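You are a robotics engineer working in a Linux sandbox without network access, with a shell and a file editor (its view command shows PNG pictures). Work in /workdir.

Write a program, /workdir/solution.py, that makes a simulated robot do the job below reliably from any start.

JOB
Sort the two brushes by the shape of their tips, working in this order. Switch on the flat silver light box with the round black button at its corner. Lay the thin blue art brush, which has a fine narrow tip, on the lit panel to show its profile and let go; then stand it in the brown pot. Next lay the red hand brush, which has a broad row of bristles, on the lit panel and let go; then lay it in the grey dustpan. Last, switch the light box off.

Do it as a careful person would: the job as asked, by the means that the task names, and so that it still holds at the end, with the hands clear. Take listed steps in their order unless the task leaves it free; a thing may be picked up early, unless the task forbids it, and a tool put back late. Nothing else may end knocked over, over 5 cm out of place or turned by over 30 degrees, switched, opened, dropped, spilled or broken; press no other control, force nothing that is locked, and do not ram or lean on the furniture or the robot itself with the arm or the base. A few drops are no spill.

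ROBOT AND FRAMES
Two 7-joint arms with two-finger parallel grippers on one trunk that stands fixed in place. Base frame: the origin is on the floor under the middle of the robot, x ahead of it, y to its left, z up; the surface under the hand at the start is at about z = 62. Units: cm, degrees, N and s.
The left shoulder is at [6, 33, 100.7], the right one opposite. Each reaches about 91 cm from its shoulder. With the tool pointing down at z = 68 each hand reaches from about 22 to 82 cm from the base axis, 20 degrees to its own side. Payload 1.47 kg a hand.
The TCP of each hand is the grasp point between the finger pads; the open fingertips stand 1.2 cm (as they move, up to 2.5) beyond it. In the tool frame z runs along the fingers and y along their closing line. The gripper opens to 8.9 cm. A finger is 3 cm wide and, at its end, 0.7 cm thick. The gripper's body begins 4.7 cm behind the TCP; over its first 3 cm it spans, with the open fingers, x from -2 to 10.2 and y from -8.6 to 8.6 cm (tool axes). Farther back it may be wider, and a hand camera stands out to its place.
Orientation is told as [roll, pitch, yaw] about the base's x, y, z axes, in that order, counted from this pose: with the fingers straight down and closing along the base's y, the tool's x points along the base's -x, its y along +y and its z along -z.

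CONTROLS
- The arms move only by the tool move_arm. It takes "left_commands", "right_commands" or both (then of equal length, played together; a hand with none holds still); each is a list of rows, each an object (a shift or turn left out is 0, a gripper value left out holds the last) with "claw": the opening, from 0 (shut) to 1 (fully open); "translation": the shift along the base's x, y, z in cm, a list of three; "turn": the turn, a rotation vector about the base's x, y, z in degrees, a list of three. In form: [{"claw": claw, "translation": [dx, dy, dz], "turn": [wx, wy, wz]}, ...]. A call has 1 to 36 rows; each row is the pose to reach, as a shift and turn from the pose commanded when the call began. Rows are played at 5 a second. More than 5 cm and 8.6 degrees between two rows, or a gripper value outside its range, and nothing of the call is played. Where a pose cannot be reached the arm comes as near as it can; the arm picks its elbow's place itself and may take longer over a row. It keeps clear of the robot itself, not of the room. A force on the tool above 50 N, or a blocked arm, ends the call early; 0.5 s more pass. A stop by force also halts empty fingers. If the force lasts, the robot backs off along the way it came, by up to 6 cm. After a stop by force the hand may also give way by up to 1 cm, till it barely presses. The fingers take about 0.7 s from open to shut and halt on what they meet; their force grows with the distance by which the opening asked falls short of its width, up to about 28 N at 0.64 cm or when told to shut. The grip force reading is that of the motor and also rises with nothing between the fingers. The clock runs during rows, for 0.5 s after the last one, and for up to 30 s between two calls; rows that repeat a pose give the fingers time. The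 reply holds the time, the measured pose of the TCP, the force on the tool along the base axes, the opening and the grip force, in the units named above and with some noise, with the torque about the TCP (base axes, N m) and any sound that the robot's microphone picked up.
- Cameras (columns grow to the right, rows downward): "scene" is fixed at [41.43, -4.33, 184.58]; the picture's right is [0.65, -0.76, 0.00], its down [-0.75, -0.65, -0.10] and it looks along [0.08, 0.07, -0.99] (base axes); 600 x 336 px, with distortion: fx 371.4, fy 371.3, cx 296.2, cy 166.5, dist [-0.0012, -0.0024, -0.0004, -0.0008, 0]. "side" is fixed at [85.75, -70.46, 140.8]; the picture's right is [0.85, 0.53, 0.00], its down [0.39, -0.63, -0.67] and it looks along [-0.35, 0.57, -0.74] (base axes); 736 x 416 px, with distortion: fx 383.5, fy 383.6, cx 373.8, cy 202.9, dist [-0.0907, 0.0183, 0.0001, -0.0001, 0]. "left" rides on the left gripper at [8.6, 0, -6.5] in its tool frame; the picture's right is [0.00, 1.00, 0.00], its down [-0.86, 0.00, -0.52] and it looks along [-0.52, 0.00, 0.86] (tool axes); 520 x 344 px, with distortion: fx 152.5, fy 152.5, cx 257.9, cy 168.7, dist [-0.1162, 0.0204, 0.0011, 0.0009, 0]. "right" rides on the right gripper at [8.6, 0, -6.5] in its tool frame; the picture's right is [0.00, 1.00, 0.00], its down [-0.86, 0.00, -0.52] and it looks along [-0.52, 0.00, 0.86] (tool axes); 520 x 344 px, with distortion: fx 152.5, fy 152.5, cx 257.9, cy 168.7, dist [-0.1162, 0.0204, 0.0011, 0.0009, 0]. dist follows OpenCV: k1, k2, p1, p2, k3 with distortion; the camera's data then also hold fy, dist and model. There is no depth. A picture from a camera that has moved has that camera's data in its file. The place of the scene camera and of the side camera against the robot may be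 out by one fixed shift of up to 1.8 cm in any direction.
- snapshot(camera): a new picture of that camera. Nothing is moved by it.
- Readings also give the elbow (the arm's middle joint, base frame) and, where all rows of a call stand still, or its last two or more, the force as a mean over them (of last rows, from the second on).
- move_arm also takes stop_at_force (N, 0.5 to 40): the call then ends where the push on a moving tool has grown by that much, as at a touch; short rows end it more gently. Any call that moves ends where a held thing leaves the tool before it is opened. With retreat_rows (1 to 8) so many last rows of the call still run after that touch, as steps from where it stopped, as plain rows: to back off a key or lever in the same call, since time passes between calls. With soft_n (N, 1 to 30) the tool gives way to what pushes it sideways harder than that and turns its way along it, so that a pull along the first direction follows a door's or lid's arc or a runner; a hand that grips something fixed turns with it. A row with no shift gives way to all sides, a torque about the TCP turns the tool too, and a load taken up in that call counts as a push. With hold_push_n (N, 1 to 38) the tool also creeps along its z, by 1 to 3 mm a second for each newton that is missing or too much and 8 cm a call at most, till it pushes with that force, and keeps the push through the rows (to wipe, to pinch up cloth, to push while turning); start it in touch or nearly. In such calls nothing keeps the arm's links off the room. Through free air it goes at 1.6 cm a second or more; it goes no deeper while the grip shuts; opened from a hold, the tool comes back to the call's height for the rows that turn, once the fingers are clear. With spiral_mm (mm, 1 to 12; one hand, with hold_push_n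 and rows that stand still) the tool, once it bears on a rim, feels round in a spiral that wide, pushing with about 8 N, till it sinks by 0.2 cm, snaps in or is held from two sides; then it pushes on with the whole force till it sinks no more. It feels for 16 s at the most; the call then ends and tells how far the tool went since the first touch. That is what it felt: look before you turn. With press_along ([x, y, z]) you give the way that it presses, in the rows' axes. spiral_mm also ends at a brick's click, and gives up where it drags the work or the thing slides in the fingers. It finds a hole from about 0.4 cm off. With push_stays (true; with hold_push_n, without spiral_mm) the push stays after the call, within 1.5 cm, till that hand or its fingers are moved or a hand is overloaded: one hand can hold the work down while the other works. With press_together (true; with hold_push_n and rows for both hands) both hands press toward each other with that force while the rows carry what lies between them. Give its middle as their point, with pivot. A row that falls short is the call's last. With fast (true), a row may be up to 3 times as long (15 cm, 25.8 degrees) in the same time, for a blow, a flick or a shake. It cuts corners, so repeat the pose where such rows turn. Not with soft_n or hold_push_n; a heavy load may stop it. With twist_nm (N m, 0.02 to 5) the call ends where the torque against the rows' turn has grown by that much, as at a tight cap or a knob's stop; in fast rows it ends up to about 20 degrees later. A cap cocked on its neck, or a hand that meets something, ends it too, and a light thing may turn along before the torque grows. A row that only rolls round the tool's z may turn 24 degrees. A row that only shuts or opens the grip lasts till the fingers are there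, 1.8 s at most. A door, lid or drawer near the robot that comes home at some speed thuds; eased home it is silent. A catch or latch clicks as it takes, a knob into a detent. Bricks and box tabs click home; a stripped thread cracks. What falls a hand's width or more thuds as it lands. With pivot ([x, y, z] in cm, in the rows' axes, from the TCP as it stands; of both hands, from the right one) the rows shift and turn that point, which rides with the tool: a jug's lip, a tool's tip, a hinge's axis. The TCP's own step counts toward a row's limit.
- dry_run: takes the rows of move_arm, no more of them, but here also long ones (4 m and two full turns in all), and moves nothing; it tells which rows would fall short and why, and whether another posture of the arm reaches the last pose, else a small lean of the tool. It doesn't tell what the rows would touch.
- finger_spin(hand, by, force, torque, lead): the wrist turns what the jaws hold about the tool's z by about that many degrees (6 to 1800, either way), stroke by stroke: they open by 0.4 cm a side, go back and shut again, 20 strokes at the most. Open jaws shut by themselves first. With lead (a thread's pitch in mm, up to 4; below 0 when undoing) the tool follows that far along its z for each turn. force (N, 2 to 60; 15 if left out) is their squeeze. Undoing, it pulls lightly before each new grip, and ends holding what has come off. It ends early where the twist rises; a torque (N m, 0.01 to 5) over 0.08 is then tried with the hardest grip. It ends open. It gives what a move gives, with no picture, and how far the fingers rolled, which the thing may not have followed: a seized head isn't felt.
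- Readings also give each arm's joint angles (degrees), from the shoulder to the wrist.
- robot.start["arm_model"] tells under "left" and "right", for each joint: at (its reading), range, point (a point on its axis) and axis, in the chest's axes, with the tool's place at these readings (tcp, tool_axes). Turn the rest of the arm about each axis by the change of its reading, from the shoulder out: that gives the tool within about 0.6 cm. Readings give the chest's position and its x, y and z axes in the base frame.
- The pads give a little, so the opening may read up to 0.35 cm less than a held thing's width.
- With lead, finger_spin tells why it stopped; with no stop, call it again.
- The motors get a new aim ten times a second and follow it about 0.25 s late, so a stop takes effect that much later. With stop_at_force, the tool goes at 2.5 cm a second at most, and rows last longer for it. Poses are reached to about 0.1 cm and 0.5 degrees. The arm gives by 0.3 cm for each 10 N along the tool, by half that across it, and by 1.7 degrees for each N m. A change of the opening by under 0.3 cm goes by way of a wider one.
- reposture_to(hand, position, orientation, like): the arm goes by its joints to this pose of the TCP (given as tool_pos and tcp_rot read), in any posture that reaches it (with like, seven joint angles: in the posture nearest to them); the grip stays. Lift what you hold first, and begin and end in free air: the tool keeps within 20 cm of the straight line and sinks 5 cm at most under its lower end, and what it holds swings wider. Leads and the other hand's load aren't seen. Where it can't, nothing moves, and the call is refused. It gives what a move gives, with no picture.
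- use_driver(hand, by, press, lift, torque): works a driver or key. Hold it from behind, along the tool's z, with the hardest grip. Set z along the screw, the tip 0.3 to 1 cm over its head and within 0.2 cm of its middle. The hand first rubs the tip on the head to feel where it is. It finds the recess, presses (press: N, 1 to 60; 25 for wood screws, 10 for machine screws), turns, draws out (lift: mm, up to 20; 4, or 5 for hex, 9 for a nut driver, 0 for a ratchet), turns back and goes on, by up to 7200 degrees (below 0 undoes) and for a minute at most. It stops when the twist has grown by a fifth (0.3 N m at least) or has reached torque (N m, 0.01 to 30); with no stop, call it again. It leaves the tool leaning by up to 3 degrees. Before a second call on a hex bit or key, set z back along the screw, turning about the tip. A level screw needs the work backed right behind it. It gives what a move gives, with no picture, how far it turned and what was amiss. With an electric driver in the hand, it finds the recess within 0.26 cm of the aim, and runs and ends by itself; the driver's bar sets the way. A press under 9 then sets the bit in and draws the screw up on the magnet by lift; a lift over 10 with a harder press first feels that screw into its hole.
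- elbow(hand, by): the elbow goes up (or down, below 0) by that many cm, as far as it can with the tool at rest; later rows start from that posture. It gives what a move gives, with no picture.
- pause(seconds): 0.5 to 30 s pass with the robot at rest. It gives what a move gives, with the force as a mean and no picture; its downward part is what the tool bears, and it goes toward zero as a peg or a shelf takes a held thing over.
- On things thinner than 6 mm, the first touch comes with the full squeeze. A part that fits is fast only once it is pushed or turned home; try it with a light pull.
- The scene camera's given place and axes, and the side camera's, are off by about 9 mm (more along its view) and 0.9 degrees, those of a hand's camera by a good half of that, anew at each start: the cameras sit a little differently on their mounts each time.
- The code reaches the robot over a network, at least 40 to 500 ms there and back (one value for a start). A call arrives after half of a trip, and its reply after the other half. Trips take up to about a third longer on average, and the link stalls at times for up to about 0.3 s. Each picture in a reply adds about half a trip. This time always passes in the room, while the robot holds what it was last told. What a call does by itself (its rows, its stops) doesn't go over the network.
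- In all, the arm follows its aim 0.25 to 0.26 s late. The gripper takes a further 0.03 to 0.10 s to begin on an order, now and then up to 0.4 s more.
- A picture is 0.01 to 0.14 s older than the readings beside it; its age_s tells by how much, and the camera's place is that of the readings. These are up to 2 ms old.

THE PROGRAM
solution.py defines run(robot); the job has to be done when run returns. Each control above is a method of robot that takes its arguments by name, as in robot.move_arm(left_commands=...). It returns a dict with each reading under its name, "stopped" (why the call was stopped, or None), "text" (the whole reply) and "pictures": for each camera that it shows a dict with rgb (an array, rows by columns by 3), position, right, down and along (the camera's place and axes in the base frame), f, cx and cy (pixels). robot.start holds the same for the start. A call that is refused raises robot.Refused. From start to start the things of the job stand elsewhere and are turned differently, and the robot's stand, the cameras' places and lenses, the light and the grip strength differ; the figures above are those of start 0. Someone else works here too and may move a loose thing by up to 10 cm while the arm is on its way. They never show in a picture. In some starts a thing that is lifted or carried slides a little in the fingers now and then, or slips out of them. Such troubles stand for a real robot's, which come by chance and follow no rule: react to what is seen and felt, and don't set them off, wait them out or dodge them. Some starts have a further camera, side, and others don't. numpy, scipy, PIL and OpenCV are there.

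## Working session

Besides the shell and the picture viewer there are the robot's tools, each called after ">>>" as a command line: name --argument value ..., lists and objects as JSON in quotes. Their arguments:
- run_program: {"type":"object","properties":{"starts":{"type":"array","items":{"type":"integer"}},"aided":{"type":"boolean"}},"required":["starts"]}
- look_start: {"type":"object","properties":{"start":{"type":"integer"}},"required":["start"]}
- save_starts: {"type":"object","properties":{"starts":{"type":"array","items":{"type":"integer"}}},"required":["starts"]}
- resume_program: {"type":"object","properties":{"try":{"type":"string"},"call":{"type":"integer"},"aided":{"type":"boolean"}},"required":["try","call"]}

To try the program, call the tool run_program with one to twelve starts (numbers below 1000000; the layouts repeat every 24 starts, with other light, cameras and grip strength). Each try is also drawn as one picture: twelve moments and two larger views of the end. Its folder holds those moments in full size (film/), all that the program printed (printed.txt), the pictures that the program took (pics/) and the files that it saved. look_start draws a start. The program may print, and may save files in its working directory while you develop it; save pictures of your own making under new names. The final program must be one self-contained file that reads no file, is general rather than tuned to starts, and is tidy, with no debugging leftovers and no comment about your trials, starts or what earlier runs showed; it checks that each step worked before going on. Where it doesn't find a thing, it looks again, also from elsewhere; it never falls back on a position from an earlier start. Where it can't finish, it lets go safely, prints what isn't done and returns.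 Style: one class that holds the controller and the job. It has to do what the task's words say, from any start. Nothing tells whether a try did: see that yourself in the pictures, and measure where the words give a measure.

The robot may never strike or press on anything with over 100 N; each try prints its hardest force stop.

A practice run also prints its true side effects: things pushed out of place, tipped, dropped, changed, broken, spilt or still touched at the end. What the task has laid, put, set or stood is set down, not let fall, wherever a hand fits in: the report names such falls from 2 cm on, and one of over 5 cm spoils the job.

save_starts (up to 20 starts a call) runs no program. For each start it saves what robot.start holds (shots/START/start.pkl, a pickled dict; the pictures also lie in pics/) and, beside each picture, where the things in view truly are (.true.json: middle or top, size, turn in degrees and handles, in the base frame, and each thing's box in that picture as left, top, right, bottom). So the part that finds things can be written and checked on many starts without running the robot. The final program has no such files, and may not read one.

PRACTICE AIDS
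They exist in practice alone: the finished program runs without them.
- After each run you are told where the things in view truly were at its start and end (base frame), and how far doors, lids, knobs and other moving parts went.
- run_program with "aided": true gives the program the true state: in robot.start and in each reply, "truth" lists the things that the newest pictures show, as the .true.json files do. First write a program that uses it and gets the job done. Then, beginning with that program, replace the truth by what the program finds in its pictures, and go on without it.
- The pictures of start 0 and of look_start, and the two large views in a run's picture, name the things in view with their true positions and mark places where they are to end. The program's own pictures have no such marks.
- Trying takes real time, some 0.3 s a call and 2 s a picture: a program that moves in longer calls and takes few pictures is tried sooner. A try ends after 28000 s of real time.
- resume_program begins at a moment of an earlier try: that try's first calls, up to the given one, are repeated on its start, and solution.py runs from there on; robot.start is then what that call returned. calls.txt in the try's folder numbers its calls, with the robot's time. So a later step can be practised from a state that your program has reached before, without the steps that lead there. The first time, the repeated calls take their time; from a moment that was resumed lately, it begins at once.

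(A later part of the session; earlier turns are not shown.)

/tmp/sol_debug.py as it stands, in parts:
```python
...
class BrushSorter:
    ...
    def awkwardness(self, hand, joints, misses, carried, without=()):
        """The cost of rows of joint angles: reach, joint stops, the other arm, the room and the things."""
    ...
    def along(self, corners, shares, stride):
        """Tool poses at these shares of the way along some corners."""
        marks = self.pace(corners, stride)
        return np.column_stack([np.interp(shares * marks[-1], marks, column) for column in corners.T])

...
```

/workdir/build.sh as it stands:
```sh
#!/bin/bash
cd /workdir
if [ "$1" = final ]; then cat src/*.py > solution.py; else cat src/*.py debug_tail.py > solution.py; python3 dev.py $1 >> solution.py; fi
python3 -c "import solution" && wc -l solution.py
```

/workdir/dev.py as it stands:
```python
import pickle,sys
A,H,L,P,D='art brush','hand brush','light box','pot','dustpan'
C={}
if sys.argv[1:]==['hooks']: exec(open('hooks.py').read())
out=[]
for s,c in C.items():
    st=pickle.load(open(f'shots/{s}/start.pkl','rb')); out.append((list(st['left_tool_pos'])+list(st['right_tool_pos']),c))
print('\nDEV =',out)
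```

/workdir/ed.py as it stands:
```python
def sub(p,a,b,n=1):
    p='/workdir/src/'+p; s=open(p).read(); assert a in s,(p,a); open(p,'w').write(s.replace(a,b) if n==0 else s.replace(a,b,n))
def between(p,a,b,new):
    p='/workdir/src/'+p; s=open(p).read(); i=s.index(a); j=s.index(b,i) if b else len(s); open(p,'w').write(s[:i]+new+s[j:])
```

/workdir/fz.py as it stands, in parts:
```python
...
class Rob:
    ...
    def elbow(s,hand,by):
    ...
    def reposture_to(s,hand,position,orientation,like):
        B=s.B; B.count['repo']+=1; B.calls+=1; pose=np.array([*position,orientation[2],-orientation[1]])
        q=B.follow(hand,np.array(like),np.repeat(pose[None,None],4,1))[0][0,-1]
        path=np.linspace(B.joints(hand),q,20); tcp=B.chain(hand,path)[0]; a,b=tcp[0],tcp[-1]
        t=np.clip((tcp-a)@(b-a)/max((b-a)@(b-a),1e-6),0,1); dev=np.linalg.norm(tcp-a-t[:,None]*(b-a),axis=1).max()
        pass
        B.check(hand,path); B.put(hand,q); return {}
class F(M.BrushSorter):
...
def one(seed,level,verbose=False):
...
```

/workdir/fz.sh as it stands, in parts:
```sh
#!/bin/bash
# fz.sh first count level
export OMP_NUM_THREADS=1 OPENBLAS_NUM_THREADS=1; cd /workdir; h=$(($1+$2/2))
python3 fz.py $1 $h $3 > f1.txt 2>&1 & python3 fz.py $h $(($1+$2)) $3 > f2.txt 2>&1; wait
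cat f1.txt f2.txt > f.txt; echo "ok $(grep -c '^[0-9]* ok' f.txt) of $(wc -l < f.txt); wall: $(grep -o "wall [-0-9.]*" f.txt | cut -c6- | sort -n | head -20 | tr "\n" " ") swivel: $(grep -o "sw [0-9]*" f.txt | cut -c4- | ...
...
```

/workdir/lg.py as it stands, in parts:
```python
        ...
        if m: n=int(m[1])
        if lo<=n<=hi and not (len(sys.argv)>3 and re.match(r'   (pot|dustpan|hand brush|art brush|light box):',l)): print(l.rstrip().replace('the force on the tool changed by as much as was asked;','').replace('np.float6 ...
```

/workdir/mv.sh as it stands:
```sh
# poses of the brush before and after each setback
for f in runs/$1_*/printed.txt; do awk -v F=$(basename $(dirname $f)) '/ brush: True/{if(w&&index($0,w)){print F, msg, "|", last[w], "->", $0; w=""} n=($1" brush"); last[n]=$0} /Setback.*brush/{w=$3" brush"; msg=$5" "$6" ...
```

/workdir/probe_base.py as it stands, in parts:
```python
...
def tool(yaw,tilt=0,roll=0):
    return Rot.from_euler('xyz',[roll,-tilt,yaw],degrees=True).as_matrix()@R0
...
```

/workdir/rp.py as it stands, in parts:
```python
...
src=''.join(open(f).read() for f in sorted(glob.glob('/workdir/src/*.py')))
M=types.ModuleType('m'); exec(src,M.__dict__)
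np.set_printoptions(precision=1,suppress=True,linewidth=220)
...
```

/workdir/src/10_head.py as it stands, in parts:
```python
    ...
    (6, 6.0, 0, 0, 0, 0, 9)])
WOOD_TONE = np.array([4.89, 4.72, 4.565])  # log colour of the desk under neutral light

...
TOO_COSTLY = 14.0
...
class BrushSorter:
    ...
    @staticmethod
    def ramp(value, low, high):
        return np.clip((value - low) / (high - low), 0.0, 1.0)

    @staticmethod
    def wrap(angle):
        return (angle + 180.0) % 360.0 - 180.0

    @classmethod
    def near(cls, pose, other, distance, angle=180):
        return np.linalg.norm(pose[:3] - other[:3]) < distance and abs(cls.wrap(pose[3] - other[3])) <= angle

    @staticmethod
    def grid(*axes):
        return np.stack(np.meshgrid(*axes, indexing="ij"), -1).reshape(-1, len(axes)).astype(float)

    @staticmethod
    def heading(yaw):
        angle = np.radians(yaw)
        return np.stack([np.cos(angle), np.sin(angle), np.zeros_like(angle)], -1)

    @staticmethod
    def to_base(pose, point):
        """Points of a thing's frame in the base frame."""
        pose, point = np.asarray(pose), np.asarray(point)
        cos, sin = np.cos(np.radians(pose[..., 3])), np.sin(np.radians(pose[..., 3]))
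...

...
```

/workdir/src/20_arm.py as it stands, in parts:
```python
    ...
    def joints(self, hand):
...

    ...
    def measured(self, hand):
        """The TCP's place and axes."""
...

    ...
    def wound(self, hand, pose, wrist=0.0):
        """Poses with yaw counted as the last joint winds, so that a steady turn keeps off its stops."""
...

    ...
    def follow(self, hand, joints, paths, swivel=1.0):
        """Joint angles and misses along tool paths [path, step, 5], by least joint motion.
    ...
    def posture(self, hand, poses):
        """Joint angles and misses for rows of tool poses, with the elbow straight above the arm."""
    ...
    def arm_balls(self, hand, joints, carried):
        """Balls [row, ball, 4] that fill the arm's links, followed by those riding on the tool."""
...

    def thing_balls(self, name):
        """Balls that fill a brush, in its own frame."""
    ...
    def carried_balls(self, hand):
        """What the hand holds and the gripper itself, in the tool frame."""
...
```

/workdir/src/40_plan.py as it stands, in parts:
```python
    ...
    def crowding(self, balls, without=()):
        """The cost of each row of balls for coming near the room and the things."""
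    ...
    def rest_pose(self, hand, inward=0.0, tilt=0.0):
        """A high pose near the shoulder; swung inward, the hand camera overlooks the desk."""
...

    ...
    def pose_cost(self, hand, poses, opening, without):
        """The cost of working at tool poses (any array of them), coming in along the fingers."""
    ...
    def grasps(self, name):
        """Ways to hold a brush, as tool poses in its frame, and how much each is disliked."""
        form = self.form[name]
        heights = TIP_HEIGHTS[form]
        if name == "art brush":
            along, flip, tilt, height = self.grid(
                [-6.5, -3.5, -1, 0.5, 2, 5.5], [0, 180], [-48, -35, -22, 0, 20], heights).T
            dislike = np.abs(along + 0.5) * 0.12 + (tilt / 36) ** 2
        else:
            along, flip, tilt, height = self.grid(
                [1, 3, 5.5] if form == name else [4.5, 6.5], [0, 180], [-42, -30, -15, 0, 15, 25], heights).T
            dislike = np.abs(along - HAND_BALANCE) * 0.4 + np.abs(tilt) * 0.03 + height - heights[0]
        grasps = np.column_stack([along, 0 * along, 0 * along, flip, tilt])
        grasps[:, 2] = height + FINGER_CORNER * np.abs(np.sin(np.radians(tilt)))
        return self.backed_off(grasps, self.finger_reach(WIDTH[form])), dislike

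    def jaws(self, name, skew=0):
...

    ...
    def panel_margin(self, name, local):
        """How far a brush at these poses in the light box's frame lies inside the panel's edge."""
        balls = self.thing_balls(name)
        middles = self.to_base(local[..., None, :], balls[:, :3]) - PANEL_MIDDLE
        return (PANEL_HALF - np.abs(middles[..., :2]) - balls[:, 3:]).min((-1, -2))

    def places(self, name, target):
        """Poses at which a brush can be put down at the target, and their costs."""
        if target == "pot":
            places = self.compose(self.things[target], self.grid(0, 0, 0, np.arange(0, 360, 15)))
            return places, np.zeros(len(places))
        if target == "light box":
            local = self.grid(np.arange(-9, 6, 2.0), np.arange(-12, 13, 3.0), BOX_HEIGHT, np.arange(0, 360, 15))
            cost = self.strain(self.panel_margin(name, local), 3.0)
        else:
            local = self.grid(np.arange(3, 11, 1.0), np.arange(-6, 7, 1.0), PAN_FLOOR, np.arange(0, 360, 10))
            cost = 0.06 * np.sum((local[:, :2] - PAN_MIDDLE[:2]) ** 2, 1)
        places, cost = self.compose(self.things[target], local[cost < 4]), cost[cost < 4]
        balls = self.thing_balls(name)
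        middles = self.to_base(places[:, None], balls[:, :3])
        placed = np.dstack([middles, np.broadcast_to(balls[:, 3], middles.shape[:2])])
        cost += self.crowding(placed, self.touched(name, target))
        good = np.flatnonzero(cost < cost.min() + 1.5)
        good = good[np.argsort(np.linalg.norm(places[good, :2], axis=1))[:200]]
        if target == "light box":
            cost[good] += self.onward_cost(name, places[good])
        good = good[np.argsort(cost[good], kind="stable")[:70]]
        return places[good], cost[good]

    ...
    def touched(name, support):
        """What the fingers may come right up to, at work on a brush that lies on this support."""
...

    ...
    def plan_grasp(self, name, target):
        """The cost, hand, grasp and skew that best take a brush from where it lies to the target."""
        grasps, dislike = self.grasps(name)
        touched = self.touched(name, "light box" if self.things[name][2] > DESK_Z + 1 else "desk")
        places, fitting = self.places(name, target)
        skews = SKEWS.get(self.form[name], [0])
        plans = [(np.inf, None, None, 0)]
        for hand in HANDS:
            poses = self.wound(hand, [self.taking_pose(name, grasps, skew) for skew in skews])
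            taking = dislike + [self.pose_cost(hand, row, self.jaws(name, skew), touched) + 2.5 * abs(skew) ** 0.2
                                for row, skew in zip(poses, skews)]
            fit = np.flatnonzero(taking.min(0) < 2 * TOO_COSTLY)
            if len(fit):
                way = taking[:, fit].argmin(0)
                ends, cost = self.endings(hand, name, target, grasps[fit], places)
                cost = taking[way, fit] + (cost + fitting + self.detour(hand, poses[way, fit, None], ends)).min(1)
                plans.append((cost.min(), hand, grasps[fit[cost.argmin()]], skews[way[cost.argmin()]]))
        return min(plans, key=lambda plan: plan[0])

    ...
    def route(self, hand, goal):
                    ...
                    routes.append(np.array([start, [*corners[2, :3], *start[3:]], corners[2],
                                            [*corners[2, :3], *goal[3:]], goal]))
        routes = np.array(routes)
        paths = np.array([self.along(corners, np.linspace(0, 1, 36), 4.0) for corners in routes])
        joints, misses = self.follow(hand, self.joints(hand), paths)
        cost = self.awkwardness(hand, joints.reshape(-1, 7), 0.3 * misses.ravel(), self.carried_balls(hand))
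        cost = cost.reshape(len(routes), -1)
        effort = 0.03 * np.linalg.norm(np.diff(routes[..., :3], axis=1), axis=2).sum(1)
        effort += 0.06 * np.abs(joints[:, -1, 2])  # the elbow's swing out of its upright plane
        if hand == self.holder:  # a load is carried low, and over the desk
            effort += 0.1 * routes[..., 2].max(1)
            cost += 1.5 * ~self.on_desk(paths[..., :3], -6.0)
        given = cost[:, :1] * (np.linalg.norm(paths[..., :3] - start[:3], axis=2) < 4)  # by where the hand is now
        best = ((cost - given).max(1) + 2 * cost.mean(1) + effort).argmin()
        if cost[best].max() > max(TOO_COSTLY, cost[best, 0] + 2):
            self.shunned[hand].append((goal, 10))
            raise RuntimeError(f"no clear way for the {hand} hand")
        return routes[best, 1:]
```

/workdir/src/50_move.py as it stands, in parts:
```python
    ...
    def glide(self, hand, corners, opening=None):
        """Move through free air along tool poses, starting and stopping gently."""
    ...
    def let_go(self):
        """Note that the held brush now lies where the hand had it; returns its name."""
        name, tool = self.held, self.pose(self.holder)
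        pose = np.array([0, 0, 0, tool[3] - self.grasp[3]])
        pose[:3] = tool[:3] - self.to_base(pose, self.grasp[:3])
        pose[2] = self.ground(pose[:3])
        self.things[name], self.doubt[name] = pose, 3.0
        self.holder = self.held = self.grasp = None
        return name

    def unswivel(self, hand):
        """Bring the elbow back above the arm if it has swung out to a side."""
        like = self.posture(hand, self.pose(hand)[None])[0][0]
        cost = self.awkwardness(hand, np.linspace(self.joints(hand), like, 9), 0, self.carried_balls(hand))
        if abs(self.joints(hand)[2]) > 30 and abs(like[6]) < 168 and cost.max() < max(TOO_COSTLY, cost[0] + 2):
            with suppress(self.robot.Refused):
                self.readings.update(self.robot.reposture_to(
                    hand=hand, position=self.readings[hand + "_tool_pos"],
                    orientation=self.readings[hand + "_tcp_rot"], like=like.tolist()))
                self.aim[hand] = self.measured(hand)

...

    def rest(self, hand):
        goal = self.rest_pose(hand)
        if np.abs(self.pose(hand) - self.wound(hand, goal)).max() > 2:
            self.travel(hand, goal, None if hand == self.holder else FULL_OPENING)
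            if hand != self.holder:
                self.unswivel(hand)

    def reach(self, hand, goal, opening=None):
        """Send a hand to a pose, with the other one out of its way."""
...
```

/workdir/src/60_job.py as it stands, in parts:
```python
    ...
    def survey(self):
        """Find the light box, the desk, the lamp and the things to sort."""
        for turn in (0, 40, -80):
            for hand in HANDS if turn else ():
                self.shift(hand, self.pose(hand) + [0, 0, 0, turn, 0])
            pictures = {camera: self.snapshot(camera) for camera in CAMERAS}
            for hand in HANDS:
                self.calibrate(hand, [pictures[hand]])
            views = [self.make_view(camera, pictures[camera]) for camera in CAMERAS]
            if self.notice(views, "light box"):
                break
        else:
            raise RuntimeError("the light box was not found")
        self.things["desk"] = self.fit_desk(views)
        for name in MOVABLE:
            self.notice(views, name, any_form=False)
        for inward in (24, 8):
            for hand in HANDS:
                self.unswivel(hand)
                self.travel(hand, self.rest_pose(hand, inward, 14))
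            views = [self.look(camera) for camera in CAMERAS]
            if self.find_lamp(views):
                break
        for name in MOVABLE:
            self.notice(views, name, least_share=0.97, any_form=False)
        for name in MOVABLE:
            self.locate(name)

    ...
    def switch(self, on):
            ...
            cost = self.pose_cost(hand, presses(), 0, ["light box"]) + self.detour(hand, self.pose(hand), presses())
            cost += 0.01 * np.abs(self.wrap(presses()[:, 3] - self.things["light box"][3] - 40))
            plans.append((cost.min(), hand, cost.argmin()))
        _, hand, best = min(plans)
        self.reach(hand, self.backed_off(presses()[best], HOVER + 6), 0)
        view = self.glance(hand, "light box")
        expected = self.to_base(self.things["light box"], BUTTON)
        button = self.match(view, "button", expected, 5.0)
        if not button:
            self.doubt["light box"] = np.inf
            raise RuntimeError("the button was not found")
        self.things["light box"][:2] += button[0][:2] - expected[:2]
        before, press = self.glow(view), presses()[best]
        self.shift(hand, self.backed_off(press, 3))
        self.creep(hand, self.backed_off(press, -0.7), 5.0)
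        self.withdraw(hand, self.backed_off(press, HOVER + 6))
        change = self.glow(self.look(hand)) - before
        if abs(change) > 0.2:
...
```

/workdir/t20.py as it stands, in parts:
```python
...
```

View /workdir/v/a.jpg

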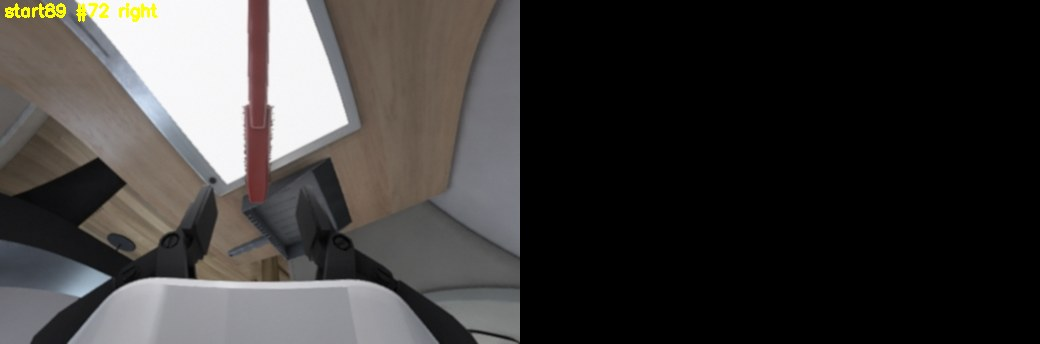

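```bash
cd /workdir && python3 - <<'E'
from ed import *
sub('60_job.py','''        if not button:
''','''        if not button or button[1] < 0.6:
''')
sub('40_plan.py','[0, 180], [-48, -35, -22, 0, 20], heights).T','[0, 180], [-48, -35, -22, -11, 0, 11, 20], heights).T')
sub('40_plan.py','''        balls = self.thing_balls(name)
        middles = self.to_base(places[:, None], balls[:, :3])
        placed = np.dstack([middles, np.broadcast_to(balls[:, 3], middles.shape[:2])])
        cost += self.crowding(placed, self.touched(name, target))
''','''        cost += self.lying_cost(name, places, self.touched(name, target))
''')
sub('40_plan.py','''    def places(self, name, target):''','''    def lying_cost(self, name, places, without):
        """The cost of a brush at these poses for coming near the other things."""
        balls = self.thing_balls(name)
        middles = self.to_base(places[:, None], balls[:, :3])
        return self.crowding(np.dstack([middles, np.broadcast_to(balls[:, 3], middles.shape[:2])]), without)

    def places(self, name, target):''')
sub('40_plan.py','''            taking = dislike + [self.pose_cost(hand, row, self.jaws(name, skew), touched) + 2.5 * abs(skew) ** 0.2
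                                for row, skew in zip(poses, skews)]
''','''            taking = dislike + [self.pose_cost(hand, row, self.jaws(name, skew), touched)
                                for row, skew in zip(poses, skews)]
            for cost, row in zip(taking[1:], poses[1:]):  # askew, the fingers swing the brush round
                cost += 5 + 0.3 * np.minimum(self.lying_cost(name, self.held_pose(row, grasps), touched), 10)
''')
sub('10_head.py','''    @classmethod
    def backed_off(''','''    @classmethod
    def held_pose(cls, tool, grasp):
        """The pose of a thing that a tool at this pose holds with this grasp."""
        pose = np.zeros_like(tool[..., :4])
        pose[..., 3] = tool[..., 3] - grasp[..., 3]
        pose[..., :3] = tool[..., :3] - cls.to_base(pose, grasp)
        return pose

    @classmethod
    def backed_off(''')
sub('50_move.py','''        name, tool = self.held, self.pose(self.holder)
        pose = np.array([0, 0, 0, tool[3] - self.grasp[3]])
        pose[:3] = tool[:3] - self.to_base(pose, self.grasp[:3])
''','''        name, pose = self.held, self.held_pose(self.pose(self.holder), self.grasp)
''')
sub('40_plan.py','''                cost += 5 + 0.3 * np.minimum(self.lying_cost(name, self.held_pose(row, grasps), touched), 10)
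''','''                swung = self.held_pose(row, grasps)
                cost += 4 + 0.03 * np.abs(self.wrap(swung[:, 3] - self.things[name][3]))
                cost += 0.3 * np.minimum(self.lying_cost(name, swung, touched), 10)
''')
E
python3 t20.py | grep art | sed 's/np.float64//g; s/array//g'; export OMP_NUM_THREADS=1; (python3 fz.py 752 753 2 & python3 fz.py 814 815 2; wait) | cut -c1-400
```

```text
0 art left 2.9 [ -1.   -0.    2.6 180.    0. ] 0 {}
1 art left 3.1 [  1.3  -0.    2.9 180.   20. ] 0 {}
2 art left 5.4 [  6.4   0.    2.9   0.  -22. ] 0 {'pot': ((2.8), ([ -5. ,   0. , -12. ,   3.6]))}
3 art left 5.1 [-7.  -0.   2.8  0.  11. ] 0 {'hand brush': ((1.8), ([-1. ,  3.6, -5.8,  1.4]))}
4 art left 4.0 [  1.3  -0.    2.9 180.   20. ] 0 {'hand brush': ((2.5), ([ 8.6,  0. , -7.3,  2.6]))}
5 art left 1.8 [ -0.5  -0.    2.8 180.   11. ] 0 {}
6 art right 5.5 [ -7.4   0.    2.9 180.  -22. ] 0 {}
7 art left 3.0 [ -1.   -0.    2.6 180.    0. ] 0 {}
8 art left 3.6 [  1.3  -0.    2.9 180.   20. ] 0 {}
9 art left 6.0 [  1.    0.    2.8   0.  -11. ] 0 {'hand brush': ((0.7), ([ 0. , -5.3, -5.5,  1.3]))}
10 art left 2.5 [ -1.   -0.    2.6 180.    0. ] 0 {}
11 art left 4.8 [  6.   -0.    2.8 180.   11. ] 0 {}
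12 art right 4.5 [ -6.    0.    2.8   0.  -11. ] 0 {'hand brush': ((1.4), ([-1. ,  3.6, -5.8,  1.4])), 'pot': ((1.6), ([ 8.6,  0. , -7.3,  2.6]))}
13 art right 2.4 [ -0.5   0.    2.8   0.  -11. ] 0 {}
14 art right 2.0 [  1.    0.    2.8   0.  -11. ] 0 {}
15 art right 3.3 [-1.5 -0.   2.8  0.  11. ] 0 {}
16 art right 2.4 [  1.    0.    2.8   0.  -11. ] 0 {}
17 art right 2.3 [2.  0.  2.6 0.  0. ] 0 {}
18 art left 3.9 [  6.3  -0.    2.9 180.   20. ] 0 {}
19 art right 6.7 [-6.5 -0.   2.6  0.   0. ] 0 {'hand brush': ((2.9), ([-1. ,  3.6, -5.8,  1.4]))}
20 art right 4.3 [-1.  -0.   2.6  0.   0. ] 0 {'hand brush': ((2.8), ([ 0. ,  5.3, -5.5,  1.3]))}
21 art right 3.8 [ -0.5   0.    2.8   0.  -11. ] 0 {'hand brush': ((1.1), ([ 0. ,  5.3, -5.5,  1.3]))}
22 art left 3.2 [  1.4   0.    2.9   0.  -22. ] 0 {}
23 art left 2.5 [  1.    0.    2.8   0.  -11. ] 0 {'hand brush': ((2.5), ([ -5. ,   0. , -12. ,   3.6]))}
752 ok wall 13.4  calls 98 sw 67 el 4 re 1/0  DROP [52. 18. 62. 95.] art brush; #29 art brush lost 19s
814 ok wall 9.5  calls 129 sw 61 el 7 re 0/0  MOVE art [ 82.   1.  64. 149.]; #36 art brush gone; DROP [  79.    3.   64. -133.] brush on its right; #84 hand brush lost; MOVE han [  83.   11.   64. -143.]; #95 hand brush gone 21s
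```

```bash
cd /workdir && git init -q . 2>/dev/null; printf 'runs/\nshots/\nv/\npics/\nstart0/\n*.pkl\n__pycache__/\n' > .gitignore; git add -A >/dev/null 2>&1; git -c user.name=x -c user.email=x@x commit -qm "state" ; sed -n '1,/^# ---- development wrapper/p' runs/026_start99/solution.py | sed 's/LOOKS_ONCE_HANDLED/FORMS/g' > /tmp/old.py
sed -i "s#^M=types.ModuleType#if os.environ.get('SRC'): src=open(os.environ['SRC']).read()\nM=types.ModuleType#" rp.py; cat t16.py; export OMP_NUM_THREADS=1; (SRC=/tmp/old.py python3 t16.py 752 2 100 100 | head -40 > /tmp/a.txt & SRC=/tmp/old.py python3 t16.py 814 2 87 87 | head -40 > /tmp/b.txt; wait); head -12 /tmp/a.txt /tmp/b.txt | cut -c1-400
```

```text
import fz,sys,numpy as np
from fz import *
seed,level,lo,hi=map(int,sys.argv[1:5])
route=F.route
def r(B,h,goal):
    c=route(B,h,goal)
    if lo<=B.calls<=hi:
        cs=np.vstack([B.pose(h),c]); part=np.linspace(0,1,9)[1:,None]; path=(cs[:-1,None]*(1-part)+cs[1:,None]*part).reshape(-1,5)
        q,m=B.follow(h,B.joints(h),path[None]); balls=B.arm_balls(h,q[0],B.carried_balls(h))
        tot=B.awkwardness(h,q[0],0.3*m[0],B.carried_balls(h))
        print('#',B.calls,h,B.held,cs.round(),B.joints(h).round(),q[0,-1].round(),'\ntot',tot.round().astype(int),file=sys.stderr)
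        for n in B.things:
            k=B.crowding(balls,[m for m in B.things if m!=n])
            if k.max()>1: print(n,k.round().astype(int),file=sys.stderr)
    return c
F.route=r; one(seed,level)
==> /tmp/a.txt <==
752 FAIL wall 12.7  calls 100 sw 41 el 6 re 1/0  MOVE han [ 56. -10.  62. 250.]; #55 hand brush gone; MOVE han [  79.    5.   64. -138.]; #78 hand brush gone; #100 no clear way for right hand x12; #100 Not done: switch light box off 22s

==> /tmp/b.txt <==
814 FAIL wall 8.1  calls 87 sw 62 el 3 re 1/0  MOVE pot [46. 45. 62. 28.]; DROP [  56.  -17.   62. -199.] brush on its left; #57 hand brush lost; MOVE dus [ 75. -30.  62. 177.]; #87 no clear way for right hand x12; #87 Not done: switch light box off 17sbash: git: command not found
```

```bash
cd /workdir && rm -f .gitignore; mkdir -p bak && cp -r src bak/src_1510 && cat > t16.py <<'E'
import fz,sys,numpy as np,traceback
from fz import *
seed,level=map(int,sys.argv[1:3])
route=F.route; seen=[]
def r(B,h,goal):
    try: return route(B,h,goal)
    except RuntimeError:
        if len(seen)<2:
            seen.append(1); cs=np.array([B.pose(h),B.wound(h,goal)]); path=B.along(cs,np.linspace(0,1,12),4)
            q,m=B.follow(h,B.joints(h),path[None]); balls=B.arm_balls(h,q[0],B.carried_balls(h)); tot=B.awkwardness(h,q[0],0.3*m[0],B.carried_balls(h))
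            print('#',B.calls,h,B.held,[f.name for f in traceback.extract_stack()[-5:-1]],cs.round(),'\n',q[0].round(),'\ntot',tot.round().astype(int),B.arms[h]['range'].T,'like',B.posture(h,cs)[0].round(),file=sys.stderr)
            for n in B.things:
                k=B.crowding(balls,[m for m in B.things if m!=n])
                if k.max()>1: print(n,k.round().astype(int),file=sys.stderr)
        raise
F.route=r; one(seed,level)
E
export OMP_NUM_THREADS=1; (SRC=/tmp/old.py python3 t16.py 752 2 > /tmp/a.txt 2>&1 & SRC=/tmp/old.py python3 t16.py 814 2 > /tmp/b.txt 2>&1; wait); head -20 /tmp/a.txt /tmp/b.txt | cut -c1-200
```

```text
==> /tmp/a.txt <==
# 100 right None ['persist', 'switch', 'reach', 'travel'] [[  56.  -19.   79. -225.  -30.]
 [  63.   -7.   85. -285.    0.]] 
 [[ 24.  44.  12.  94. 127. -50. -64.]
 [ 22.  48.  15.  84. 132. -56. -67.]
 [ 21.  52.  17.  75. 136. -62. -69.]
 [ 20.  57.  18.  64. 139. -68. -69.]
 [ 21.  63.  20.  52. 142. -74. -70.]
 [ 22.  72.  21.  33. 143. -82. -71.]
 [ 21.  72.  25.  32. 143. -84. -66.]
 [ 20.  72.  29.  32. 142. -85. -61.]
 [ 18.  72.  33.  32. 140. -86. -56.]
 [ 17.  72.  37.  32. 139. -86. -51.]
 [ 16.  73.  41.  32. 137. -87. -46.]
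 [ 15.  73.  45.  32. 135. -87. -41.]] 
tot [ 0  1  1  1  3 34 49 54 58 62 66 69] [[-175. -116. -175.   -3. -175.  -95. -175.]
 [ 175.  118.  175.  181.  175.  178.  175.]] like [[ 22.  21.   0. 124. -55.  34. 113.]
 [ 24.  37.   0.  85.  -0.  58. 129.]]
# 100 right None ['persist', 'switch', 'reach', 'travel'] [[  56.  -19.   79. -225.  -30.]
 [  63.   -7.   85. -270.    0.]] 
 [[ 24.  44.  12.  94. 127. -50. -64.]

==> /tmp/b.txt <==
# 87 right None ['persist', 'switch', 'reach', 'travel'] [[  56.  -22.   76. -213.  -30.]
 [  62.  -11.   85. -300.    0.]] 
 [[ 22.  40.  11. 108. 114. -37. -61.]
 [ 18.  44.  16.  97. 123. -45. -67.]
 [ 16.  49.  19.  86. 130. -53. -69.]
 [ 15.  54.  20.  75. 135. -60. -70.]
 [ 15.  59.  22.  64. 138. -67. -69.]
 [ 16.  64.  23.  51. 142. -74. -67.]
 [ 18.  73.  24.  33. 143. -82. -66.]
 [ 17.  74.  28.  30. 143. -85. -60.]
 [ 16.  74.  32.  30. 142. -86. -52.]
 [ 15.  74.  36.  30. 140. -87. -45.]
 [ 13.  73.  41.  30. 138. -87. -37.]
 [ 13.  73.  46.  30. 136. -87. -29.]] 
tot [ 0  4  2  1  1  3 36 66 71 75 78 80] [[-175. -116. -175.   -3. -175.  -95. -175.]
 [ 175.  118.  175.  181.  175.  178.  175.]] like [[ 15.  24.   0. 128. -73.  23. 115.]
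 [ 21.  33.   0.  92.   0.  55. 141.]]
# 87 right None ['persist', 'switch', 'reach', 'travel'] [[  56.  -22.   76. -213.  -30.]
 [  62.  -11.   85. -285.    0.]] 
 [[ 22.  40.  11. 108. 114. -37. -61.]
```

```bash
cd /workdir && python3 - <<'E'
from ed import *
between('50_move.py','    def unswivel(','    def rest(self','''    def flipped(self, hand):
        """Whether the wrist has bent over backward, which shortens the arm's reach."""
        return self.joints(hand)[5] < -15

    def straighten(self, hand):
        """Bring an elbow that has swung out to a side back above the arm, and a flipped wrist back."""
        if abs(self.joints(hand)[2]) <= 30 and not self.flipped(hand):
            return
        for goal in (self.pose(hand), self.pose(hand) + [0, 0, 10, 0, 0], self.rest_pose(hand)):
            like = self.posture(hand, goal[None])[0][0]
            cost = self.awkwardness(hand, np.linspace(self.joints(hand), like, 15), 0, self.carried_balls(hand))
            if abs(like[6]) < 168 and cost.max() < max(TOO_COSTLY / 2, cost[0] + 2):
                with suppress(self.robot.Refused):
                    self.readings.update(self.robot.reposture_to(
                        hand=hand, position=goal[:3].tolist(), orientation=[0.0, -goal[4], self.wrap(goal[3])],
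                        like=like.tolist()))
                    self.aim[hand] = self.measured(hand)
                    return
            if not self.flipped(hand):
                return

    def travel(self, hand, goal, opening=None):
        if self.flipped(hand):
            self.straighten(hand)
        if 15 < abs(self.joints(hand)[2]) < 75:  # a leaning elbow would swing out farther on the way
            with suppress(self.robot.Refused):
                self.readings.update(self.robot.elbow(hand=hand, by=10))
        self.glide(hand, self.route(hand, goal), opening)

''')
sub('50_move.py','self.unswivel(hand)','self.straighten(hand)',0)
sub('60_job.py','self.unswivel(hand)','self.straighten(hand)',0)
sub('50_move.py','cost.max() < max(TOO_COSTLY / 2, cost[0] + 2)','cost.max() < max(TOO_COSTLY, cost[0] + 2)')
sub('50_move.py','''    def flipped(self, hand):
        """Whether the wrist has bent over backward, which shortens the arm's reach."""
        return self.joints(hand)[5] < -15
''','''    def flipped(self, hand):
        return self.joints(hand)[5] < FLIPPED
''')
sub('10_head.py','WOOD_TONE =','''FLIPPED = -15.0  # the sixth joint's angle below which the wrist is bent over backward, which shortens the reach
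WOOD_TONE =''')
sub('40_plan.py','''        effort += 0.06 * np.abs(joints[:, -1, 2])  # the elbow's swing out of its upright plane
''','''        effort += 0.06 * np.abs(joints[:, -1, 2])  # the elbow's swing out of its upright plane
        effort += 6 * (joints[:, -1, 5] < FLIPPED)
''')
E
for r in 022 023 024 025 026; do ./mv.sh $r; done 2>/dev/null | cut -c1-170; grep -h "^#.* move" runs/02[2-6]*/printed.txt | sed 's/.*q\[//; s/\].*//' | awk -F', ' '$6<-5' | wc -l
```

```text
022_start66 is not between | [44.9 5.6 62. 87.2] d0.7 -> [44.9 5.8 62. 86.9] d0.9 
022_start66 is not between | [44.9 5.8 62. 86.9] d0.7 -> [44.9 5.8 62. 86.9] d0.9 
022_start66 is not between | [44.8 5.7 62. 87.4] d0.7 -> [44.9 5.8 62. 87. ] d0.9 
022_start66 is not between | [44.9 5.8 62. 87.1] d0.7 -> [44.9 5.8 62. 87. ] d0.9 
022_start66 is not between | [44.9 5.6 62. 87.5] d0.7 -> [44.9 5.7 62. 86.9] d0.9 
023_start68 is not between | [ 69.2 5.7 64.2 241.4] d0.6 -> [ 66.5 -3.5 64.2 243.9] d0.9 
023_start69 is not between | [ 60.1 6.7 64.2 271.4] d0.6 -> [ 66. 6.3 64.2 292.5] d1.0 
023_start72 is not between | [46.3 25.5 62. 81.4] d0.6 -> [ 37.8 25.8 62. 105. ] d1.1 
023_start73 is not in | [37.8 31.1 62. 90.6] d0.6 -> [ 71.7 4.6 64.2 134.7] d0.9 
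024_start76 is not in | H [ 70.2 5.1 64.2 269.1] d0.8 -> H [ 39.1 -23.3 62. 269.4] brush on its back d2.4 
024_start76 was not found | H [ 39.1 -23.3 62. 269.4] brush on its back d2.4 -> H [ 39.1 -20.5 62. 252.9] brush on its back d2.4 
024_start76 was not found | H [ 39.1 -20.5 62. 252.9] brush on its back d2.4 -> H [ 38.8 -22.6 62. 261.9] brush on its back d2.3 
024_start79 is not between | [44.4 23.9 62. 46.6] d0.6 -> [46.4 18.3 62. 35.6] d1.1 
024_start81 is not between | [ 70.8 6.2 64.2 118.6] d0.6 -> [ 76.7 5.4 64.2 107.5] d1.1 
024_start81 is not in | [ 77.6 5.7 64.2 136. ] d0.6 -> [ 77.3 5.9 64.2 135.5] d0.9 
025_start82 is not in | [ 65.3 12.4 64.2 272.1] d0.6 -> [ 45.5 37.4 62. 106.3] d1.2 
025_start83 is not between | [51.7 15.7 62. 87.5] d0.8 -> [49.3 22.4 62. 89.1] d1.0 
025_start84 is not between | [ 42.2 5.1 62. 267.5] d0.6 -> [ 40.3 13.6 62. 266. ] d1.1 
025_start86 is not in | [ 67.8 2.9 64.2 227. ] d0.6 -> [ 67.9 3. 64.2 227.6] d0.9 
025_start88 is not between | [ 35.9 24.5 62. 239.3] d0.6 -> [ 39.6 21.5 62. 248.2] d0.9 
025_start89 is not in | H [ 41.8 -4.8 62. 273.4] d1.0 -> H [ 47.2 -2. 62. 272.5] d0.9 
026_start101 does not lie | H [65.1 10.1 64.2 89.7] d1.0 -> H [65.2 11. 64.2 90.1] d0.8 
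026_start92 does not lie | H [ 64.5 5.7 64.2 270.3] d0.8 -> H [ 64.5 5.6 64.2 270.4] d0.8 
026_start99 was not seen | H [ 41.2 3.3 62. 254.7] d0.8 -> H [41.9 3.7 62. 74.3] d0.8 
026_start99 was not seen | H [ 41.2 3.2 62. 254.7] d0.8 -> H [41.9 3.7 62. 74.7] d0.8 
026_start99 was not seen | H [ 41.2 3.2 62. 254.7] d0.8 -> H [41.9 3.7 62. 74.5] d0.8 
026_start99 was not seen | H [ 41.2 3.2 62. 254.6] d0.8 -> H [41.9 3.7 62. 74.5] d0.8 
026_start99 was not seen | H [ 41.2 3.2 62. 254.6] d0.8 -> H [41.9 3.7 62. 74.4] d0.8 
0
```

```bash
cd /workdir && ./build.sh && (nohup ./fz.sh 900 240 2 > fz1.txt 2>&1 &)
```

```text
1465 solution.py
```

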